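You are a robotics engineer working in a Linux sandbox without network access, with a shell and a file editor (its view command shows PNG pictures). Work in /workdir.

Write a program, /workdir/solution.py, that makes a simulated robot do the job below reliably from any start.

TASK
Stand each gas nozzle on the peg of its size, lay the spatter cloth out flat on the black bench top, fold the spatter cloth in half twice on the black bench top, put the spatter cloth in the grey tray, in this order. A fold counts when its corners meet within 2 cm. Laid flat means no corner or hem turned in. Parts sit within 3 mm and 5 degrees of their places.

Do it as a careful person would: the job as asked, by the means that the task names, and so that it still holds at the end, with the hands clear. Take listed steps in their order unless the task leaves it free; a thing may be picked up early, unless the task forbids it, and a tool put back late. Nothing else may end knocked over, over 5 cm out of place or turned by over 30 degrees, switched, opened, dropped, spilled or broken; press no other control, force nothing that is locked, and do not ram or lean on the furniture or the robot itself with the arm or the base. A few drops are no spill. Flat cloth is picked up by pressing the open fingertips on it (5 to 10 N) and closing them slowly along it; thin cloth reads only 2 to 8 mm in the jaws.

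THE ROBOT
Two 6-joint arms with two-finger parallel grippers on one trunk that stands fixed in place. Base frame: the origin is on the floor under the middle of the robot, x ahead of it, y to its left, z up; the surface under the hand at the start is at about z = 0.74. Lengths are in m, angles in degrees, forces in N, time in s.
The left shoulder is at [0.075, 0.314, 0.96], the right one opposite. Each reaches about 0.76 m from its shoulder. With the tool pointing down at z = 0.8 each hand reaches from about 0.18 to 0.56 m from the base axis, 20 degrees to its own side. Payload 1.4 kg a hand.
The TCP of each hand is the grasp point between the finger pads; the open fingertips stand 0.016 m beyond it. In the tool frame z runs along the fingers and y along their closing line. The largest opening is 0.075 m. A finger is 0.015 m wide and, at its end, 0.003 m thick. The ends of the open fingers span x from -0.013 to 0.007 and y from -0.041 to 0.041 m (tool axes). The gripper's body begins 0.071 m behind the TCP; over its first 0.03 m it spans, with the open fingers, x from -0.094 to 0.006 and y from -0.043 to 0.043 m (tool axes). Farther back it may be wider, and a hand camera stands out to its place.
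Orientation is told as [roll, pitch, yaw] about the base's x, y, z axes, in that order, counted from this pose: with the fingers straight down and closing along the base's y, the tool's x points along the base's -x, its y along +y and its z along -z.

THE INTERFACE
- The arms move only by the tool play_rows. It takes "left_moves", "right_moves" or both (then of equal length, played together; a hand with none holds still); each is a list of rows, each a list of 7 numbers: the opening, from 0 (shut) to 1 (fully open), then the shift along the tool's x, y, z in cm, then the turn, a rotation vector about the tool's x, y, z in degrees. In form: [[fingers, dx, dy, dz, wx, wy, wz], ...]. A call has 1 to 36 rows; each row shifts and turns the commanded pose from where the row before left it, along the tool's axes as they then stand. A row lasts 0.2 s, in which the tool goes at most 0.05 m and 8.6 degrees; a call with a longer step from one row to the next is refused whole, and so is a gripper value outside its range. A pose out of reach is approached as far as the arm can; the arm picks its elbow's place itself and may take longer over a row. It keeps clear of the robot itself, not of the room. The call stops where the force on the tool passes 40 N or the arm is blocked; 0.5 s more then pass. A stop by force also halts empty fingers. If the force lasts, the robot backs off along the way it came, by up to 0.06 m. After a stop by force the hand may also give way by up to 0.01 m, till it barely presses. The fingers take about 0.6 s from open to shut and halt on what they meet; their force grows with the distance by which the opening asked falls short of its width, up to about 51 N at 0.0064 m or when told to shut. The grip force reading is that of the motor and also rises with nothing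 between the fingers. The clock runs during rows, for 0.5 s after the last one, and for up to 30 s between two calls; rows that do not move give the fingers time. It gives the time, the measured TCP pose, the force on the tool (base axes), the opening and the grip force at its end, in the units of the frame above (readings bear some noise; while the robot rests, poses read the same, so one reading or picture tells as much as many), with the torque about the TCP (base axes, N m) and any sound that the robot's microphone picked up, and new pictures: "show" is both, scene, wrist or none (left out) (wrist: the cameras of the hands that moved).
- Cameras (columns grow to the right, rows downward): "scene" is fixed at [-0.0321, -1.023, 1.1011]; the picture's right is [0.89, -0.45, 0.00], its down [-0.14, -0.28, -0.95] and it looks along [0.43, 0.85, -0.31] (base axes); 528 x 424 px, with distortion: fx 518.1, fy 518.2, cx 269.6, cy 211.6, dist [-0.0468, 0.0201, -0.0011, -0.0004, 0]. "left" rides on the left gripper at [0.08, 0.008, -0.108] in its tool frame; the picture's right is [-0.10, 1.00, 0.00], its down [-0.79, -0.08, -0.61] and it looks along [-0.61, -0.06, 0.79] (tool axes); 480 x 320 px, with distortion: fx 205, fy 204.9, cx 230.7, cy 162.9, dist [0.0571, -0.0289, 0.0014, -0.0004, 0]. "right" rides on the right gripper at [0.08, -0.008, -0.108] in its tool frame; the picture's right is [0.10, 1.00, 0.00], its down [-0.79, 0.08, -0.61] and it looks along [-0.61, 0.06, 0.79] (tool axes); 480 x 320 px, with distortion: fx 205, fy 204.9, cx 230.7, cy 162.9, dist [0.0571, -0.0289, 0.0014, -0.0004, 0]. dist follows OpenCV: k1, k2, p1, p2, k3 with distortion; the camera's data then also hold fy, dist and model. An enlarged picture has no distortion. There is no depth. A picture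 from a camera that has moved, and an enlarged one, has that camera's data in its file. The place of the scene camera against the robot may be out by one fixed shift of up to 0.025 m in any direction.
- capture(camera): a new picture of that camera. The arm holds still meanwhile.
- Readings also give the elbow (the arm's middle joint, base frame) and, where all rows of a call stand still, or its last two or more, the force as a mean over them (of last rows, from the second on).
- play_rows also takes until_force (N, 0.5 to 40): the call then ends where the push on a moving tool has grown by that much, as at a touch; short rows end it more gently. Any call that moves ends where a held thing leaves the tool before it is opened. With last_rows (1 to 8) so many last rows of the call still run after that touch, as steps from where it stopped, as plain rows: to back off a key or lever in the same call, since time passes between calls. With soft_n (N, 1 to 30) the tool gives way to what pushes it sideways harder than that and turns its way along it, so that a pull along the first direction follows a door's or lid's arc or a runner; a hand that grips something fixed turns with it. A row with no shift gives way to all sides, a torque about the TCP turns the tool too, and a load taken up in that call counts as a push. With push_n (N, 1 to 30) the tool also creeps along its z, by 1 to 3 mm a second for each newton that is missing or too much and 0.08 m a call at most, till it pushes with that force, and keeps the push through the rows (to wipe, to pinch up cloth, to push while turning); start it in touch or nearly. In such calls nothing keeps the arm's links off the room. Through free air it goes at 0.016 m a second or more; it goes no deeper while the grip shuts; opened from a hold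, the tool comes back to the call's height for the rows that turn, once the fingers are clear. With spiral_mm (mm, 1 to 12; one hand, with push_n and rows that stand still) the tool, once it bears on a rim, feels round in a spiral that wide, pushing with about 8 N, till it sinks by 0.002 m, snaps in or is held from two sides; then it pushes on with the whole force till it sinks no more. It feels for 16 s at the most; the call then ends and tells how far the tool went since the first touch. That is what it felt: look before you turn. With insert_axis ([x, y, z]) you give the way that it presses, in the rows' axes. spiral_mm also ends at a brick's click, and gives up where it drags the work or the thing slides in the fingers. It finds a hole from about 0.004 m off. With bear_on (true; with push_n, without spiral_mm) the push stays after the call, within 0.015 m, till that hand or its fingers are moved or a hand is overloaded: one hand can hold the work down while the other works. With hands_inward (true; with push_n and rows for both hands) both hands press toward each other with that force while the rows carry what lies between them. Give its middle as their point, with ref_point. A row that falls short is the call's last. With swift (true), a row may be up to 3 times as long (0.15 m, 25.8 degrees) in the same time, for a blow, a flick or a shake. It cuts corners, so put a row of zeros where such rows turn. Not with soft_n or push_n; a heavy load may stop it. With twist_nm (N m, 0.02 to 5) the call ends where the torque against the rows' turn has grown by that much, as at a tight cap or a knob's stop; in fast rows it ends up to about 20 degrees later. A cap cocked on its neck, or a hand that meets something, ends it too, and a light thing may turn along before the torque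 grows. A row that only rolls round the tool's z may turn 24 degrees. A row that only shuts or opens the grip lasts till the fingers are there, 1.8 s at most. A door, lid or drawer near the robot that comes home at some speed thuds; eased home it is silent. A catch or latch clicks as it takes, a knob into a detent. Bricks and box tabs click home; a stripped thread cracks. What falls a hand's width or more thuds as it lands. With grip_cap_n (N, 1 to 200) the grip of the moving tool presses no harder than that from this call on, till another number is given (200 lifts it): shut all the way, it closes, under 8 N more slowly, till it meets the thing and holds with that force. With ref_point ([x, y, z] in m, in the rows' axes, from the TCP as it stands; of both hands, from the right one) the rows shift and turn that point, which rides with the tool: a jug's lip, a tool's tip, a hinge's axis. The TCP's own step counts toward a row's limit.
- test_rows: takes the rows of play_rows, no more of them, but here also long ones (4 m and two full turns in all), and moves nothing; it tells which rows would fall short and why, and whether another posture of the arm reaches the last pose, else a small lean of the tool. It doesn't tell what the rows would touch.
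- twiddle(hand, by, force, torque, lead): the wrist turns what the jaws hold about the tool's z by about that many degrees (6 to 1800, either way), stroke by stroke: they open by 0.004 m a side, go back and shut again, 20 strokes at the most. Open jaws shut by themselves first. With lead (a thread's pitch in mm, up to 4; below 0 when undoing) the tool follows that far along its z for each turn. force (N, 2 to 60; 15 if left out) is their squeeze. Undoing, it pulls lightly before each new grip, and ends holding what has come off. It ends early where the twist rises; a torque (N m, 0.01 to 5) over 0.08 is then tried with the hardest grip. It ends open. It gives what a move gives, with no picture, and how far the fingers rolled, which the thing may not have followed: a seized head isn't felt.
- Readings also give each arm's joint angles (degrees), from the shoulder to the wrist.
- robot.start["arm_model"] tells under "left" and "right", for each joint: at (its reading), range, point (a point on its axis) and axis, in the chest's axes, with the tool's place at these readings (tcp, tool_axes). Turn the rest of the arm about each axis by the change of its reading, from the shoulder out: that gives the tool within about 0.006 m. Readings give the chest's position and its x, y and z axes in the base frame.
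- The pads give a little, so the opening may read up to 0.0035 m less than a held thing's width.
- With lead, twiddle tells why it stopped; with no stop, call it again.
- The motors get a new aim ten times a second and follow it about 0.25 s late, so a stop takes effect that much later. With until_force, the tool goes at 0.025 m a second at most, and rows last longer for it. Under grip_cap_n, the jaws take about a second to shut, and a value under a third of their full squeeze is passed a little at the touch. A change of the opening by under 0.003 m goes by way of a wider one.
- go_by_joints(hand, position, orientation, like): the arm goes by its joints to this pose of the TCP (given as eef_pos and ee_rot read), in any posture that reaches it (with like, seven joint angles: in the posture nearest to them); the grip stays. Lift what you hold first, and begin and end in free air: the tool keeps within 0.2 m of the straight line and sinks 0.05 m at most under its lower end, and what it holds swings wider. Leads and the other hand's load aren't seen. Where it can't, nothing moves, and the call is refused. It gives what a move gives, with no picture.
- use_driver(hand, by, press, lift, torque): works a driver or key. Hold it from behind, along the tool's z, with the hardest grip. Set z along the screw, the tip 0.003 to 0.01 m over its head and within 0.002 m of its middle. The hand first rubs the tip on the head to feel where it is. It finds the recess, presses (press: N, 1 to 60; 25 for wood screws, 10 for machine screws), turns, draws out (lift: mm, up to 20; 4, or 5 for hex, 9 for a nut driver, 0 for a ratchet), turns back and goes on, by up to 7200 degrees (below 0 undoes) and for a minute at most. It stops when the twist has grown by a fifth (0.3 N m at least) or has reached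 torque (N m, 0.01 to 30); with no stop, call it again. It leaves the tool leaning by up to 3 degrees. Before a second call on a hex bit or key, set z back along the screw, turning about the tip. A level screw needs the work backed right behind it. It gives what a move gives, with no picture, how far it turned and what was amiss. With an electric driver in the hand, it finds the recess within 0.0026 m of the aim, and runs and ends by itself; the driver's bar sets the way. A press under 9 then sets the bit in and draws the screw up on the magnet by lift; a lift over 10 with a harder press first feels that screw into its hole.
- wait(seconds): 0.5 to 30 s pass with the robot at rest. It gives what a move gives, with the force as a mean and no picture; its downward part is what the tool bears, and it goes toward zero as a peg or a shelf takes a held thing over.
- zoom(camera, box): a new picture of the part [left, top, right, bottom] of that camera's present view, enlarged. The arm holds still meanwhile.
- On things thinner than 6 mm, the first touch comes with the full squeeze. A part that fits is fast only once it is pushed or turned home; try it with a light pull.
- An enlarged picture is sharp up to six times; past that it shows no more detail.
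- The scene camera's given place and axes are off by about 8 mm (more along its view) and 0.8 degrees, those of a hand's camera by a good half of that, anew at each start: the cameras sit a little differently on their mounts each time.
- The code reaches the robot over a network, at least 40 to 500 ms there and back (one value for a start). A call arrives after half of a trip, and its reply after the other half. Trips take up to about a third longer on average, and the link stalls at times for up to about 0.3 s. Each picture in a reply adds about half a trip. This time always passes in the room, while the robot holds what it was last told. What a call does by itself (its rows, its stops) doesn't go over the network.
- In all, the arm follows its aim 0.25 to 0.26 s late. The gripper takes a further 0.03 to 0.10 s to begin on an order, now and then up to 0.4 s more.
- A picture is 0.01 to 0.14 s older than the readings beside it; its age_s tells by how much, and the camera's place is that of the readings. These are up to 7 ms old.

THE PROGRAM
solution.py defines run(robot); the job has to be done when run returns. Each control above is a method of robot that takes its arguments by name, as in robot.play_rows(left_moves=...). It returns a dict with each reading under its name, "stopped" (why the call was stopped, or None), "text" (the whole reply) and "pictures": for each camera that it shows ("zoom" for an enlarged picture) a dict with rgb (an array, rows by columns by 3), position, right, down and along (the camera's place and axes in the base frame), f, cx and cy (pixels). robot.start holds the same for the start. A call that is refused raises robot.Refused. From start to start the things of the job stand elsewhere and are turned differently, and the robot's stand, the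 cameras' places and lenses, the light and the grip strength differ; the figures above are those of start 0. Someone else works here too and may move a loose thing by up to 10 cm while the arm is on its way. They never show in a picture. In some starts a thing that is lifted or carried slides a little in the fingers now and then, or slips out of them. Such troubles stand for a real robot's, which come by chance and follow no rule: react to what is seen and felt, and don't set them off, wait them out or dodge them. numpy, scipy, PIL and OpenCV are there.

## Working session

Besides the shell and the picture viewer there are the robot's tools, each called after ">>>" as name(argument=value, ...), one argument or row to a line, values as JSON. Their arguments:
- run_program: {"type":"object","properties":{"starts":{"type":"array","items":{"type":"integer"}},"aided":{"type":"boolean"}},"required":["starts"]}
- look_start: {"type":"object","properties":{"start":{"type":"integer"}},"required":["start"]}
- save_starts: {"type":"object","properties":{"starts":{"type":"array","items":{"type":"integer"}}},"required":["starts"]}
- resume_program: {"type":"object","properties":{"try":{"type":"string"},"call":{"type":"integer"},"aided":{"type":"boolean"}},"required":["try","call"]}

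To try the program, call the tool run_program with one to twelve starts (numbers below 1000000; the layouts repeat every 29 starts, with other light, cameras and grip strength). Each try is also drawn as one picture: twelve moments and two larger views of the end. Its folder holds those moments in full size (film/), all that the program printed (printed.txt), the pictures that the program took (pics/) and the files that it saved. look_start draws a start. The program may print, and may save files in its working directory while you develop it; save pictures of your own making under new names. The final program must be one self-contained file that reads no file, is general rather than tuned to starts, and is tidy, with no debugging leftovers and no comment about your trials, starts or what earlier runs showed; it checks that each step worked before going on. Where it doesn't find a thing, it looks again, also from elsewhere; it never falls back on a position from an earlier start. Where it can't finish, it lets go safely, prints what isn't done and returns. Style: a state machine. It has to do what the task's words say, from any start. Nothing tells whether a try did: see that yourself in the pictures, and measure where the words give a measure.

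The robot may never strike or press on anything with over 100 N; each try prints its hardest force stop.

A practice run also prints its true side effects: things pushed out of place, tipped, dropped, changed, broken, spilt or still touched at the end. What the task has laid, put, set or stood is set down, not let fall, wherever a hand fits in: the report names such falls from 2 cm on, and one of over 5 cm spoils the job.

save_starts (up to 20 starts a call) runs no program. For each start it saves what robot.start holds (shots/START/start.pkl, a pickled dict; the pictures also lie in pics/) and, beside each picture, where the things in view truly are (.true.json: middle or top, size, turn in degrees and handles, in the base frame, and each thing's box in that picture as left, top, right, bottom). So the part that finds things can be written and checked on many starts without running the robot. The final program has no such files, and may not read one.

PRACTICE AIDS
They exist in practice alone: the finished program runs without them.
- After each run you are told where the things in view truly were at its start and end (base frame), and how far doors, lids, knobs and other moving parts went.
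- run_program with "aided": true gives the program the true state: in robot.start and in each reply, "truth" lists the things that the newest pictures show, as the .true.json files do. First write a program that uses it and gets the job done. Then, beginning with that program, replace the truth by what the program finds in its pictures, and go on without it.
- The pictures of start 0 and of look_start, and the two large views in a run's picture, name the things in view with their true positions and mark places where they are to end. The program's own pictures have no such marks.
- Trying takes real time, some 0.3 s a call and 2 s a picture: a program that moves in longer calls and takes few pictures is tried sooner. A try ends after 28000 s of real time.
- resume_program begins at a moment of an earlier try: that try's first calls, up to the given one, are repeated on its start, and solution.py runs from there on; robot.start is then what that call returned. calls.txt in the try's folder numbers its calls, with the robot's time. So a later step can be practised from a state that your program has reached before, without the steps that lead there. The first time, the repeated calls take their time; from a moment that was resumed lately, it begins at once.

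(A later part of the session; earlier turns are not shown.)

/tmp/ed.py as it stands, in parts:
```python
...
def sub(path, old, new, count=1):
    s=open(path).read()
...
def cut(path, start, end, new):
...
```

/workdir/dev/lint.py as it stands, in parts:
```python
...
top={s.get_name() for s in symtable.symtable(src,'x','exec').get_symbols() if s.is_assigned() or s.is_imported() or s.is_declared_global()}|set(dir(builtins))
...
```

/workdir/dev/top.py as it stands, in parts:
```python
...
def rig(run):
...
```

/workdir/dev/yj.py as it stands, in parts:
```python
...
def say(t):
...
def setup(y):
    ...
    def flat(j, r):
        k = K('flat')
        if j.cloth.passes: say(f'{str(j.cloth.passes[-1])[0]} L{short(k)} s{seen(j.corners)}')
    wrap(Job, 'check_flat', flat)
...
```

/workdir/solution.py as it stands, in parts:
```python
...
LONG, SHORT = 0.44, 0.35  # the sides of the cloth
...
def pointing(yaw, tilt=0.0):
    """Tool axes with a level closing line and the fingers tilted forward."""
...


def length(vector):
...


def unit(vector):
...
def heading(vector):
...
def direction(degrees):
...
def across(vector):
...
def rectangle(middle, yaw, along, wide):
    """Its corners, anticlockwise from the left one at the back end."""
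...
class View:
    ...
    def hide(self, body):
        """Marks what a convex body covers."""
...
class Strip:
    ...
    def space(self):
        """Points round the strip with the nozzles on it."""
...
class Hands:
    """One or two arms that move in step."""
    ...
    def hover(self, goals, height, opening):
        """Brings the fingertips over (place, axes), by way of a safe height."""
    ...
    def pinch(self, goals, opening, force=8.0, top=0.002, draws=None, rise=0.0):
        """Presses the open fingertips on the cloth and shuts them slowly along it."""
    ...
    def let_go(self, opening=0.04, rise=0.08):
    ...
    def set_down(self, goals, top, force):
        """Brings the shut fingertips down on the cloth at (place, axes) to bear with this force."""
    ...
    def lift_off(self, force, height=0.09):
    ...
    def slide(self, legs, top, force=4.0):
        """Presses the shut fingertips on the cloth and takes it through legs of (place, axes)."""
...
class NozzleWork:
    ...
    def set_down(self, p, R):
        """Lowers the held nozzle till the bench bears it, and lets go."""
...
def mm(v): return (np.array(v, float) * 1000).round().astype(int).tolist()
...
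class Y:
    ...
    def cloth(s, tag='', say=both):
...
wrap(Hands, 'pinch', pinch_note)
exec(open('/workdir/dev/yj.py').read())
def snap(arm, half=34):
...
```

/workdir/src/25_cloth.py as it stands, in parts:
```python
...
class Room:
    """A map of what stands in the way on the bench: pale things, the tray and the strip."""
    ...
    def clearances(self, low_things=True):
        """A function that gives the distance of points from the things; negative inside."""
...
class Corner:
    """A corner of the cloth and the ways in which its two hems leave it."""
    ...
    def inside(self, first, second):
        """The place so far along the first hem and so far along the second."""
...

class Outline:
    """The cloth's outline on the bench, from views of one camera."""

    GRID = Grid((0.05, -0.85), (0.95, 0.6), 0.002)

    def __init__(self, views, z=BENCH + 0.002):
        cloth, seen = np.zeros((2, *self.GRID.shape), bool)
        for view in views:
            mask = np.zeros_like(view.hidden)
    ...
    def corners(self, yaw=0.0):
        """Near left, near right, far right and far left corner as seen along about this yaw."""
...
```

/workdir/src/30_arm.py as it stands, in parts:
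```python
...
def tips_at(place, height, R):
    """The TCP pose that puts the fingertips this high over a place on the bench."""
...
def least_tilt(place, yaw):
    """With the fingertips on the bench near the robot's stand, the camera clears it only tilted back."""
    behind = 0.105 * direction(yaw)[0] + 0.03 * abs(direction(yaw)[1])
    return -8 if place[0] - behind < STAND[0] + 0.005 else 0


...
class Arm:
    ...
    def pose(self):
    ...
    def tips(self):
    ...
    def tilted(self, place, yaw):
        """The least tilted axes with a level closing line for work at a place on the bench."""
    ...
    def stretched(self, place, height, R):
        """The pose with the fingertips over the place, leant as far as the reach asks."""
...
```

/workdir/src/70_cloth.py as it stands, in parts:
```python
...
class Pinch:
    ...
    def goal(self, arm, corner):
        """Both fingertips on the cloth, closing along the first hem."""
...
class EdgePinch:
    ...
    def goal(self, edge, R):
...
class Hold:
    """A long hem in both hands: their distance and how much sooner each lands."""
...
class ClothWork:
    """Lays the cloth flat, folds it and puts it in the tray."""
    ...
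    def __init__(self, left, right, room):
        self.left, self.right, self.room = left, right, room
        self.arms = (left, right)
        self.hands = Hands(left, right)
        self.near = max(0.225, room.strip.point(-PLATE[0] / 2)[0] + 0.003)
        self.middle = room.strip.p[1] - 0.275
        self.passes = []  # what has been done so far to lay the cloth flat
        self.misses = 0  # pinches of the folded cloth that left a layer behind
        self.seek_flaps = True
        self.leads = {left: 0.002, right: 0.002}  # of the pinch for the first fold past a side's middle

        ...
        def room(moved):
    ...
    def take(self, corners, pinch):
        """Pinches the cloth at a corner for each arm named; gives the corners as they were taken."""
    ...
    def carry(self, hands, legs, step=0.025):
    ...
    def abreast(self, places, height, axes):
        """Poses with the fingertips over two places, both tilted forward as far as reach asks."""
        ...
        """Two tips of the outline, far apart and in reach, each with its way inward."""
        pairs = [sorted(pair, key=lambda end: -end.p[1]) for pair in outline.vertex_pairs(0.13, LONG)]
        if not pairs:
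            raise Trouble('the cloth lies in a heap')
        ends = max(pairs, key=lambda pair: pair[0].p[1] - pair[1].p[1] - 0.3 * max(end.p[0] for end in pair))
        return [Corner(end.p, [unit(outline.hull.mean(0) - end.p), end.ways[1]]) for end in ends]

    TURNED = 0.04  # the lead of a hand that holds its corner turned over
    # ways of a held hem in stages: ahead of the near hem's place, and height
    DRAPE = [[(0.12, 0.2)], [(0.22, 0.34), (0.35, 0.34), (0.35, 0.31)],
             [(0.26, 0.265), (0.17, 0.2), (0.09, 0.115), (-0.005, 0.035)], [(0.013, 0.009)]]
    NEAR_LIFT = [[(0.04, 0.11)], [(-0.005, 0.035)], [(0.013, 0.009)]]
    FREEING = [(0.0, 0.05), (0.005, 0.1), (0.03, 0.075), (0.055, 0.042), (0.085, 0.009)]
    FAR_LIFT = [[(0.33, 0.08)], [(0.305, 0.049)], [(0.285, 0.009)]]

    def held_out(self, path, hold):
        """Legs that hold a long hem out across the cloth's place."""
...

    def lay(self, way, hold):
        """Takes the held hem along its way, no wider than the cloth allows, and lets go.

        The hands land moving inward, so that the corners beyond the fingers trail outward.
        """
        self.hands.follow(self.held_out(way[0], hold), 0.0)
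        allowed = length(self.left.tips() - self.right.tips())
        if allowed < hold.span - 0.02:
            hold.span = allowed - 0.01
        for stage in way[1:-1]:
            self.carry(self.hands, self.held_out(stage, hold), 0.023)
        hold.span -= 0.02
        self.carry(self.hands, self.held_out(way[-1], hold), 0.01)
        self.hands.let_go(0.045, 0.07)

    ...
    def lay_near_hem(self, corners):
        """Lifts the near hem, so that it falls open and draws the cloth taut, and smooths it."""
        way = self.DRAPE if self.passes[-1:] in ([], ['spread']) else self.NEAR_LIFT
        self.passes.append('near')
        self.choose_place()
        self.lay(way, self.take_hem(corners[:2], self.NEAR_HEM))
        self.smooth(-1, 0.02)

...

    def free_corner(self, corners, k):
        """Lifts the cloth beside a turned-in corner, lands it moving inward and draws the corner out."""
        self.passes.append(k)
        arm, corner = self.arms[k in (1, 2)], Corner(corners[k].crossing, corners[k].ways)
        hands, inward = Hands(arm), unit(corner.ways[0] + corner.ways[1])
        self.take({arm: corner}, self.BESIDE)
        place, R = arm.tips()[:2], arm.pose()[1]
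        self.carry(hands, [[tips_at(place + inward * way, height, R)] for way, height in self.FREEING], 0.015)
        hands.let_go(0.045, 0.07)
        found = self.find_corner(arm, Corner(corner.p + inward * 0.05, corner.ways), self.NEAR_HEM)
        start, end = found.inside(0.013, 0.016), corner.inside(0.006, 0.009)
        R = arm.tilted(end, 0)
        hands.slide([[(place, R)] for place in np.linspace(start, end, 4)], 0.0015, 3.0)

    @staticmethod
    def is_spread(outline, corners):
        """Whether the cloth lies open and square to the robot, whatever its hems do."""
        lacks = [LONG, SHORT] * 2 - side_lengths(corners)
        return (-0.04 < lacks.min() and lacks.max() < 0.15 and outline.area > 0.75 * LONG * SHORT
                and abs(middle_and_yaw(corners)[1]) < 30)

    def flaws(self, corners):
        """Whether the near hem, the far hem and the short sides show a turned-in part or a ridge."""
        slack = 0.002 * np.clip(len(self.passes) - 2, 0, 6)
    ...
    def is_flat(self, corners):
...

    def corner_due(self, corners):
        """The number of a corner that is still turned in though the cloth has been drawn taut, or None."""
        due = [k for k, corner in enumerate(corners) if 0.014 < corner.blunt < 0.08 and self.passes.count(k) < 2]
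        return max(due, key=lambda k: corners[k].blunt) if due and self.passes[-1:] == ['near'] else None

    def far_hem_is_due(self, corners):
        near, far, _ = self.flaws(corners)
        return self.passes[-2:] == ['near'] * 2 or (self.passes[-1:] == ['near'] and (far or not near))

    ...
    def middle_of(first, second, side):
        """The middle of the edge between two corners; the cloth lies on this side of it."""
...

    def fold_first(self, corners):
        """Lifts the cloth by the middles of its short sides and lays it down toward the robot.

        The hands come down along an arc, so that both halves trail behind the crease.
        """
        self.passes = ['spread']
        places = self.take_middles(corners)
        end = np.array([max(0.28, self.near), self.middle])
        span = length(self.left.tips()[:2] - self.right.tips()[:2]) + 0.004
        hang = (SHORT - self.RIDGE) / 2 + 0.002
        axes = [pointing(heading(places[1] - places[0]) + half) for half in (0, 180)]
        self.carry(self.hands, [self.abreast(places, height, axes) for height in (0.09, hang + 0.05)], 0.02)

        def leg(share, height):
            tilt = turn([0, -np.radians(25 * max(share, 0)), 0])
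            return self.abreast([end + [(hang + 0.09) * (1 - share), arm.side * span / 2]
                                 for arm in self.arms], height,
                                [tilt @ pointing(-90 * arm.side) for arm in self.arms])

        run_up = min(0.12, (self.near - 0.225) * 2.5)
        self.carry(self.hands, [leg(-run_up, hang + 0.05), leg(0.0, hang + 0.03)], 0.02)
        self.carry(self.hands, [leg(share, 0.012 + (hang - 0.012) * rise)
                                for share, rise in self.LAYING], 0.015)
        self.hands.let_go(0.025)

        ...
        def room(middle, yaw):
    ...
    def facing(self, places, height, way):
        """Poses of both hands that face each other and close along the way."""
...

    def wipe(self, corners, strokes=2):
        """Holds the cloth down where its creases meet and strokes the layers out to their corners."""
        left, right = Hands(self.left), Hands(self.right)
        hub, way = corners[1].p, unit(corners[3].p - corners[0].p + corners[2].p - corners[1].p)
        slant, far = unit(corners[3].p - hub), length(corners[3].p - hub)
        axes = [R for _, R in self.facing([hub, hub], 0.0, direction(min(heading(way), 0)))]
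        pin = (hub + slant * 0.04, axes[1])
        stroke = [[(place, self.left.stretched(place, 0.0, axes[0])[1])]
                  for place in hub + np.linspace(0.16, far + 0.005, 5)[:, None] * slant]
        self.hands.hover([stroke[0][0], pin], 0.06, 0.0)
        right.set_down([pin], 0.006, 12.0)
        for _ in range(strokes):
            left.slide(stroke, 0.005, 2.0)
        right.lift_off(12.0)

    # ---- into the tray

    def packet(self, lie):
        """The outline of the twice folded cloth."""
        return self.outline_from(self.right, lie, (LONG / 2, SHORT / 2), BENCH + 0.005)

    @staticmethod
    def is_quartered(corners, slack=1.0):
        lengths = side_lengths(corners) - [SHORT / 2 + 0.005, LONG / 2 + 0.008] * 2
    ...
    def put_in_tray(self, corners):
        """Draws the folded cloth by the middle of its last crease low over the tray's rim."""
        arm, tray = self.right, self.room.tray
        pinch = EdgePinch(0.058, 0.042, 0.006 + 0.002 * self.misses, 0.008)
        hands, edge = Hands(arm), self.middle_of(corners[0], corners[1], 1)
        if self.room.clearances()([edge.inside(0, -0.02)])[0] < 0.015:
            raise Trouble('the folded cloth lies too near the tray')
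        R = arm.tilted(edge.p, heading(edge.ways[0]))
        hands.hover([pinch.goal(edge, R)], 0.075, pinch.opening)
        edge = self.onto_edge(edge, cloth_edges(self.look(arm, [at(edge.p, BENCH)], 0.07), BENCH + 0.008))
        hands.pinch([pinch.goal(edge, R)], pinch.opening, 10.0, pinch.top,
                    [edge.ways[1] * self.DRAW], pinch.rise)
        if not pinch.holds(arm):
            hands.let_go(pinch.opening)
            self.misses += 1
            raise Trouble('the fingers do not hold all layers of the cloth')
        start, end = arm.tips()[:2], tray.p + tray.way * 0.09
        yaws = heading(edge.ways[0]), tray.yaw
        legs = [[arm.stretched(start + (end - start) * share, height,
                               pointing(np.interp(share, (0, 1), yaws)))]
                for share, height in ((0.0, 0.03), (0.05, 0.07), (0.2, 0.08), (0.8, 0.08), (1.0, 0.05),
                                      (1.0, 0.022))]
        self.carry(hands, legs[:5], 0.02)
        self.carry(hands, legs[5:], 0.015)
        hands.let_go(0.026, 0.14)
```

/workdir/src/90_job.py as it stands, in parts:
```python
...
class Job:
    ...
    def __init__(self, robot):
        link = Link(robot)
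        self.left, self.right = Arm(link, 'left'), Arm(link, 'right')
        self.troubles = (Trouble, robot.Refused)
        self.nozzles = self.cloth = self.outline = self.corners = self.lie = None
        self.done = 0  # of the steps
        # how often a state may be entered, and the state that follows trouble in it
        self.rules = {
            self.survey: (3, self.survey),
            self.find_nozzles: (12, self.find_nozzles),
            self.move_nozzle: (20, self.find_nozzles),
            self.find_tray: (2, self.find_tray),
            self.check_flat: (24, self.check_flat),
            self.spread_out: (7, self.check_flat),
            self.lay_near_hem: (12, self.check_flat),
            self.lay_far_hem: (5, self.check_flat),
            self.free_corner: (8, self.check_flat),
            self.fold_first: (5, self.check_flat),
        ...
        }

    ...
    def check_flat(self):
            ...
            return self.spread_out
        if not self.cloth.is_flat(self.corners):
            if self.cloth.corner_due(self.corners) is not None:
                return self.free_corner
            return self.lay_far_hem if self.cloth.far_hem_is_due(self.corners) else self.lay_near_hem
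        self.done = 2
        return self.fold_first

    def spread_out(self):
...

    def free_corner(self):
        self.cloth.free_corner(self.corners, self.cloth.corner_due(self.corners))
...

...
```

View /workdir/view/a.png

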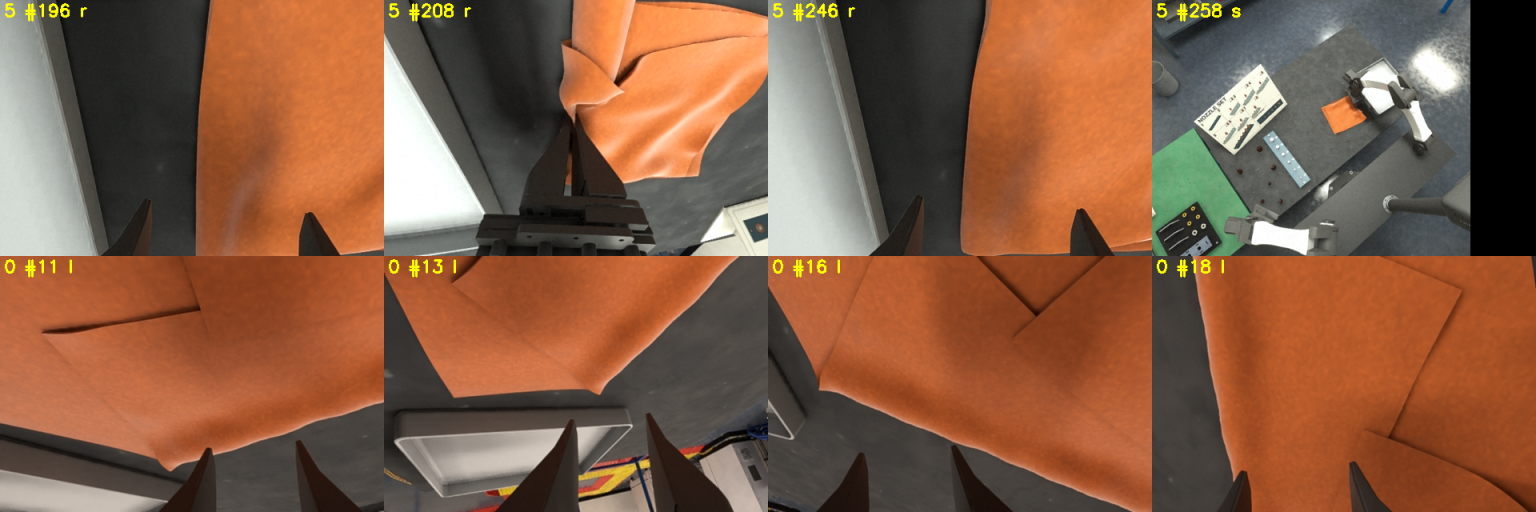

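```bash
cd /workdir; cat > /tmp/e6.py <<'E'
exec(open('/tmp/ed.py').read())
A='src/30_arm.py'; C='src/70_cloth.py'; J='src/90_job.py'; O='src/25_cloth.py'
sub(A,"return -8 if place[0]","return -5 if place[0]")
sub(O,"class Outline:",'''def flat_places(corners):
    """Where the corners would be if the cloth lay flat from its best side on."""
    places, options = np.array([corner.p for corner in corners]), []
    for k, depth in enumerate([SHORT, LONG] * 2):
        way = unit(places[k - 3] - places[k])
        middle = (places[k] + places[k - 3]) / 2 + across(way) * depth / 2
        options.append(rectangle(middle, heading(way) + 90 - 90 * k, SHORT, LONG))
    return min(options, key=lambda flat: np.minimum(np.linalg.norm(flat - places, axis=1), 0.03).sum())


class Outline:''')
sub(C,"        self.passes = []  # what has been done so far to lay the cloth flat\n","""        self.passes = []  # which hems have been laid so far
        self.wiped, self.freed = [], []  # the corners so treated since the last pass
""")
sub(C,'''        The hands land moving inward, so that the corners beyond the fingers trail outward.
        """
''','''        The hands land moving inward, so that the corners beyond the fingers trail outward.
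        """
        self.wiped, self.freed = [], []
''')
cut(C,"    # ways of a held hem in stages","    def lay(self",'''    # ways of a held hem in stages: ahead of the near hem's place, height, and backward tilt
    DRAPE = [[(0.12, 0.2, 0)], [(0.22, 0.34, 0), (0.35, 0.34, 0), (0.35, 0.31, 0)],
             [(0.26, 0.265, 0), (0.17, 0.2, 20), (0.09, 0.115, 25), (-0.005, 0.035, 8)], [(0.013, 0.009, 0)]]
    NEAR_LIFT = [[(0.04, 0.11, 0)], [(-0.005, 0.035, 0)], [(0.013, 0.009, 0)]]
    FAR_LIFT = [[(0.33, 0.08, 0)], [(0.305, 0.049, 0)], [(0.285, 0.009, 0)]]
    FREEING = [(0.0, 0.05), (0.005, 0.1), (0.025, 0.075), (0.045, 0.042), (0.07, 0.009)]  # inward, height

    def held_out(self, path, hold):
        """Legs that hold a long hem out across the cloth's place; the tilt lines the pinch up with the cloth."""
        return [self.abreast([(self.near + x + lead * (height < 0.2), self.middle + arm.side * hold.span / 2)
                              for arm, lead in zip(self.arms, hold.leads)],
                             height, [pointing(0, 0 if lead else -back) for lead in hold.leads])
                for x, height, back in path]

''')
sub(C,'''        way = self.DRAPE if self.passes[-1:] in ([], ['spread']) else self.NEAR_LIFT
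''','''        settled = min(corner.p[0] for corner in corners[2:]) > self.near + 0.3 and not self.flaws(corners)[1]
        way = self.NEAR_LIFT if settled or self.passes[-1:] == ['far'] else self.DRAPE
''')
cut(C,"    def free_corner(self","    @staticmethod\n    def is_spread(",'''    def wipe_corner(self, corners, k):
        """Holds the cloth down near its middle and strokes it out toward one corner."""
        self.wiped.append(k)
        arm, places = self.arms[k in (1, 2)], flat_places(corners)
        other, middle = self.other(arm), places.mean(0)
        slant = unit(places[k] - middle)
        path = middle + np.linspace(0.13, 0.28, 6)[:, None] * slant
        path = path[:max(2, np.sum(self.room.clearances()(path) > 0.012))]
        R = arm.tilted(path[-1], 0)
        self.stroke(arm, [(place, R) for place in path],
                    (middle - slant * 0.07, pointing(-90 * other.side, 28)), 0.0015, 1)

    def stroke(self, arm, path, pin, top, count):
        """Strokes along a path of (place, axes) while the other hand holds the cloth down at the pin."""
        holder = Hands(self.other(arm))
        self.hands.hover([path[0] if each is arm else pin for each in self.arms], 0.06, 0.0)
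        holder.set_down([pin], top + 0.001, 12.0)
        for _ in range(count):
            Hands(arm).slide([[goal] for goal in path], top, 2.0)
        holder.lift_off(12.0)

    def free_corner(self, corners, k):
        """Lifts the cloth beside a corner that is tucked under, and lands it so that the corner trails."""
        self.freed.append(k)
        arm, corner = self.arms[k in (1, 2)], Corner(corners[k].crossing, corners[k].ways)
        hands, inward = Hands(arm), unit(corner.ways[0] + corner.ways[1])
        self.take({arm: corner}, self.BESIDE)
        place, R = arm.tips()[:2], arm.pose()[1]
        self.carry(hands, [[tips_at(place + inward * way, height, R)] for way, height in self.FREEING], 0.015)
        hands.let_go(0.045, 0.07)

''')
cut(C,"    def corner_due(self","    def far_hem_is_due",'''    def corner_to_wipe(self, corners):
        """The number of a corner that falls well short of its place, or None."""
        gaps = np.linalg.norm(flat_places(corners) - [corner.p for corner in corners], axis=1)
        due = [k for k in range(4) if gaps[k] > 0.03 and self.wiped.count(k) < 2 + self.freed.count(k)]
        return max(due, key=gaps.item) if due and self.passes[-1:] != ['far'] else None

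    def corner_to_free(self, corners):
        """The number of a corner that stays blunt though the cloth has been drawn taut, or None."""
        due = [k for k in range(4) if 0.014 < corners[k].blunt < 0.06 and k not in self.freed]
        return due[0] if due and self.passes[-1] == 'near' and self.passes.count('near') > 1 else None

''')
cut(C,"    def wipe(self, corners","    # ---- into the tray",'''    def wipe(self, corners):
        """Holds the cloth down where its creases meet and strokes the layers out to their corners."""
        hub, way = corners[1].p, unit(corners[3].p - corners[0].p + corners[2].p - corners[1].p)
        slant, far = unit(corners[3].p - hub), length(corners[3].p - hub)
        axes = [R for _, R in self.facing([hub, hub], 0.0, direction(min(heading(way), 0)))]
        path = [(place, self.left.stretched(place, 0.0, axes[0])[1])
                for place in hub + np.linspace(0.16, far + 0.005, 5)[:, None] * slant]
        self.stroke(self.left, path, (hub + slant * 0.04, axes[1]), 0.005, 2)

''')
sub(C,"return due[0] if due and self.passes[-1] == 'near' and","return due[0] if due and self.passes[-1:] == ['near'] and")
cut(J,"        if not self.cloth.is_flat(self.corners):","        self.done = 2",'''        if not self.cloth.is_flat(self.corners):
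            if self.cloth.corner_to_wipe(self.corners) is not None:
                return self.wipe_corner
            if self.cloth.corner_to_free(self.corners) is not None:
                return self.free_corner
            return self.lay_far_hem if self.cloth.far_hem_is_due(self.corners) else self.lay_near_hem
''')
cut(J,"    def free_corner(self):","    def fold_first",'''    def wipe_corner(self):
        self.cloth.wipe_corner(self.corners, self.cloth.corner_to_wipe(self.corners))
        return self.check_flat

    def free_corner(self):
        self.cloth.free_corner(self.corners, self.cloth.corner_to_free(self.corners))
        return self.check_flat

''')
sub(J,"            self.free_corner: (8, self.check_flat),","            self.wipe_corner: (20, self.check_flat),\n            self.free_corner: (6, self.check_flat),")
sub(J,"self.check_flat: (24,","self.check_flat: (36,")
sub(C,'''        hands, edge = Hands(arm), self.middle_of(corners[0], corners[1], 1)
''','''        hands, edge = Hands(arm), self.middle_of(corners[0], corners[1], 1)
        edge.p = edge.inside((0.0, -0.02, 0.02)[self.misses % 3], 0)
''')
sub(C,"hands.pinch([pinch.goal(edge, R)], pinch.opening, 10.0, pinch.top,","hands.pinch([pinch.goal(edge, R)], pinch.opening, 10.0 + 3 * min(self.misses, 2), pinch.top,")
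sub('dev/yj.py',"say(f'{str(j.cloth.passes[-1])[0]} L","say(f'{j.cloth.passes[-1][0]}{\"\".join(map(str, j.cloth.wiped))}{\"\".join(\"F%d\" % q for q in j.cloth.freed)} L")
E
python /tmp/e6.py; cat > dev/y27.py <<'E'
exec(open('/workdir/dev/yj.py').read())
def go(y):
    J = setup(y)
    J.done = 1; J.rules[J.spread_out] = (2, J.check_flat); J.rules[J.check_flat] = (8, J.check_flat)
    J.rules[J.fold_first] = (0, J.check_flat)
    J.run(J.find_tray)
E
dev/y.sh dev/y27.py; python dev/lint.py solution.py; cat > /tmp/t7.py <<'E'
import sys,time; sys.argv=['x']; __name__='t'
exec(open('/workdir/dev/top.py').read())
for run in sorted(glob.glob('/workdir/runs/084_*')):
    run=run.split('/')[-1]
    if int(run.split('start')[-1]) in (2,4,7,12): continue
    P,view,arms,strip=rig(run); C=ClothWork(arms['left'],arms['right'],Room(strip)); out=[]
    for i,p in enumerate(P):
        if p['cam']=='left' and p['box'] is None and p['state']['left_eef_pos'][2]>.97 and p['n']>20 and abs(p['state']['left_ee_rot'][2])<8 and len(out)<3:
            v=view(p); v.hide(strip.space()); o=Outline([v]); c=o.corners()
            if C.is_spread(o,c): out.append(str(mm(np.linalg.norm(flat_places(c)-[q.p for q in c],axis=1))))
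    print(run[4:],*out,[[round(np.degrees(np.arcsin(R[0,2]))) for p,R in l] for l in C.held_out(C.DRAPE[2],Hold(.36,(.04,0)))])
E
python /tmp/t7.py
```

```text
attr read 2770
name setup 2772
attr L 2748
attr L 2746
attr L 2746
attr L 2749
attr L 2749
global setup go
start0 [[30, 30], [25, 5], [10, -15], [0, -8]]
start10 [2, 49, 13, 2] [2, 40, 7, 2] [10, 49, 0, 0] [[30, 30], [25, 5], [10, -15], [0, -8]]
start13 [8, 8, 8, 46] [15, 1, 1, 58] [3, 3, 3, 58] [[40, 40], [35, 15], [15, -10], [0, -8]]
start14 [73, 58, 5, 5] [6, 6, 16, 80] [20, 0, 0, 117] [[20, 20], [20, 0], [0, -25], [0, -8]]
start17 [0, 49, 29, 0] [2, 57, 0, 0] [32, 164, 4, 4] [[25, 25], [20, 0], [0, -25], [0, -8]]
start26 [1, 1, 111, 56] [47, 106, 5, 5] [42, 128, 10, 10] [[25, 25], [15, -5], [0, -25], [0, -8]]
start3 [10, 27, 1, 10] [1, 5, 9, 1] [48, 44, 2, 2] [[35, 35], [30, 10], [10, -15], [0, -8]]
start5 [1, 24, 2, 1] [9, 16, 1, 1] [12, 8, 2, 2] [[35, 35], [25, 5], [10, -15], [0, -8]]
```

```bash
cd /workdir; ls; ls src dev | head -100; wc -l src/*; cat dev/y27.py; cat dev/yj.py
```

```text
__pycache__
dev
pics
runs
shots
solution.py
src
start0
view
dev:
ab.py
aim2.py
aimv.py
base.py
cal1.py
cal2.py
cal21.pkl
cal3.pkl
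cal3.py
cal4.py
cal5.py
cal6.py
cal7.py
cal8.py
cal9.py
cals
crop.py
e1.py
e2.py
e3.py
fit0.py
hemtest.py
hook.py
last.sh
lg.py
lib.py
lint.py
lytest.py
m.py
mont.py
off.py
ov.py
pk.py
plot.py
sel.py
st1.py
st2.py
summ.py
top.py
tr.py
var
var_y10.txt
var_y10b.txt
var_y11.txt
var_y12.txt
var_y13.txt
var_y14.txt
var_y15.txt
vis.py
x.sh
x1.py
x10.py
x11.py
x12.py
x13.py
x14.py
x15.py
x16.py
x2.py
x3.py
x4.py
x5.py
x6.py
x7.py
x8.py
x9.py
xlib.py
y.sh
y1.py
y10.py
y11.py
y12.py
y13.py
y14.py
y15.py
y16.py
y17.py
y18.py
y19.py
y2.py
y20.py
y21.py
y22.py
y23.py
y24.py
y25.py
y26.py
y27.py
y3.py
y4.py
y5.py
y6.py
y7.py
y8.py
y9.py
ycl.py
yj.py
ylib.py
zb.py
   124 src/10_head.py
   422 src/20_vision.py
   271 src/25_cloth.py
   385 src/30_arm.py
   153 src/40_hands.py
    73 src/50_survey.py
   378 src/60_nozzles.py
   682 src/70_cloth.py
   185 src/90_job.py
  2673 total
exec(open('/workdir/dev/yj.py').read())
def go(y):
    J = setup(y)
    J.done = 1; J.rules[J.spread_out] = (2, J.check_flat); J.rules[J.check_flat] = (8, J.check_flat)
    J.rules[J.fold_first] = (0, J.check_flat)
    J.run(J.find_tray)
# the Job with true states logged
def cs(v): return str(v).replace(', ', ',')
def K(tag=''): return y.cloth(tag, log)
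def short(k): return cs(mm(np.array([length((k[i] - k[i-3])[:2]) for i in range(4)]) - [LONG, SHORT] * 2))
def rel(k, way):
    k = k.copy(); k[:, :2] = k[:, :2] @ np.array([way, across(way)]).T; return k
def g1(k): return cs(mm(k[0, :2] - k[3, :2])) + cs(mm(k[1, :2] - k[2, :2]))
def g2(k, yaw=None):
    k = rel(k, direction(J.lie[1] if yaw is None else yaw)); o = k[1] * [1, 1, 0] + [0, 0, .74]
    return f'M{max(mm([length(a-b) for a in k for b in k]))} ' + ''.join(cs(mm(k[i] - o)) for i in (0, 3, 2))
PW = []
def say(t):
    both(f'#{y.spy.n}', t, *PW); PW.clear()
def setup(y):
    global J, both
    old = both
    def both(*a): (log if ' pinch' in str(a[0]) else old)(*a)
    wrap(Hands, 'pinch', lambda h, r, *a, **k: PW.append('/'.join(str(m1(arm.width)) for arm in h.arms)))
    def seen(c): return cs(mm(side_lengths(c))) + f'b{max(mm([q.blunt for q in c]))}'
    def flat(j, r):
        k = K('flat')
        if j.cloth.passes: say(f'{j.cloth.passes[-1][0]}{"".join(map(str, j.cloth.wiped))}{"".join("F%d" % q for q in j.cloth.freed)} L{short(k)} s{seen(j.corners)}')
    wrap(Job, 'check_flat', flat)
    def half(j, r):
        k = K('half'); log('  seen', seen(j.corners))
        if r != j.fold_second: say(f'f1 {g1(k)} s{seen(j.corners)} {r.__name__[:6]}')
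    wrap(Job, 'check_halved', half)
    wrap(Job, 'fold_second', lambda j, r: say(f'f2 y{round(j.lie[1])} ' + g2(K('f2'))))
    def held(w, *a): y.L.look(); K('held')
    wrap(ClothWork, 'shed', before=held)
    wrap(Job, 'wipe', lambda j, r: y.L.look([at(J.corners[3].p, BENCH)], .05))
    def quart(j, r):
        k = K('q'); log('  seen', seen(j.corners))
        (log if r == j.turn_to_tray else say)(f'q {g2(k)} s{seen(j.corners)} {r.__name__[:6]}')
    wrap(Job, 'check_quartered', quart)
    def carried(w, r, hands, *a):
        if J.done == 4: y.R.look(); log('   carried', g2(K('carried'), w.room.tray.yaw + 90))
    wrap(ClothWork, 'carry', carried)
    def pinched(h, r, *a, **k):
        if J.done == 4: y.R.look(); log('   pinched', g2(K('pinched')))
    wrap(Hands, 'pinch', pinched)
    def tray(j, r):
        k = K('tray'); t = j.cloth.room.tray; say(f'tray {g2(k, t.yaw + 90)} out{mm(np.abs((k[:, :2] - t.p) @ np.array([t.way, across(t.way)]).T).max())} done{j.done}')
    wrap(Job, 'check_tray', tray)
    J = Job(y.spy); y.L, y.R, y.link = J.left, J.right, J.left.link
    wrap(Job, 'free_hands', before=lambda j: log(f'#{y.spy.n} FREE', traceback.format_exc()))
    y.calibrate(); J.nozzles = NozzleWork(y.L, y.strip, y.room)
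    return J
```

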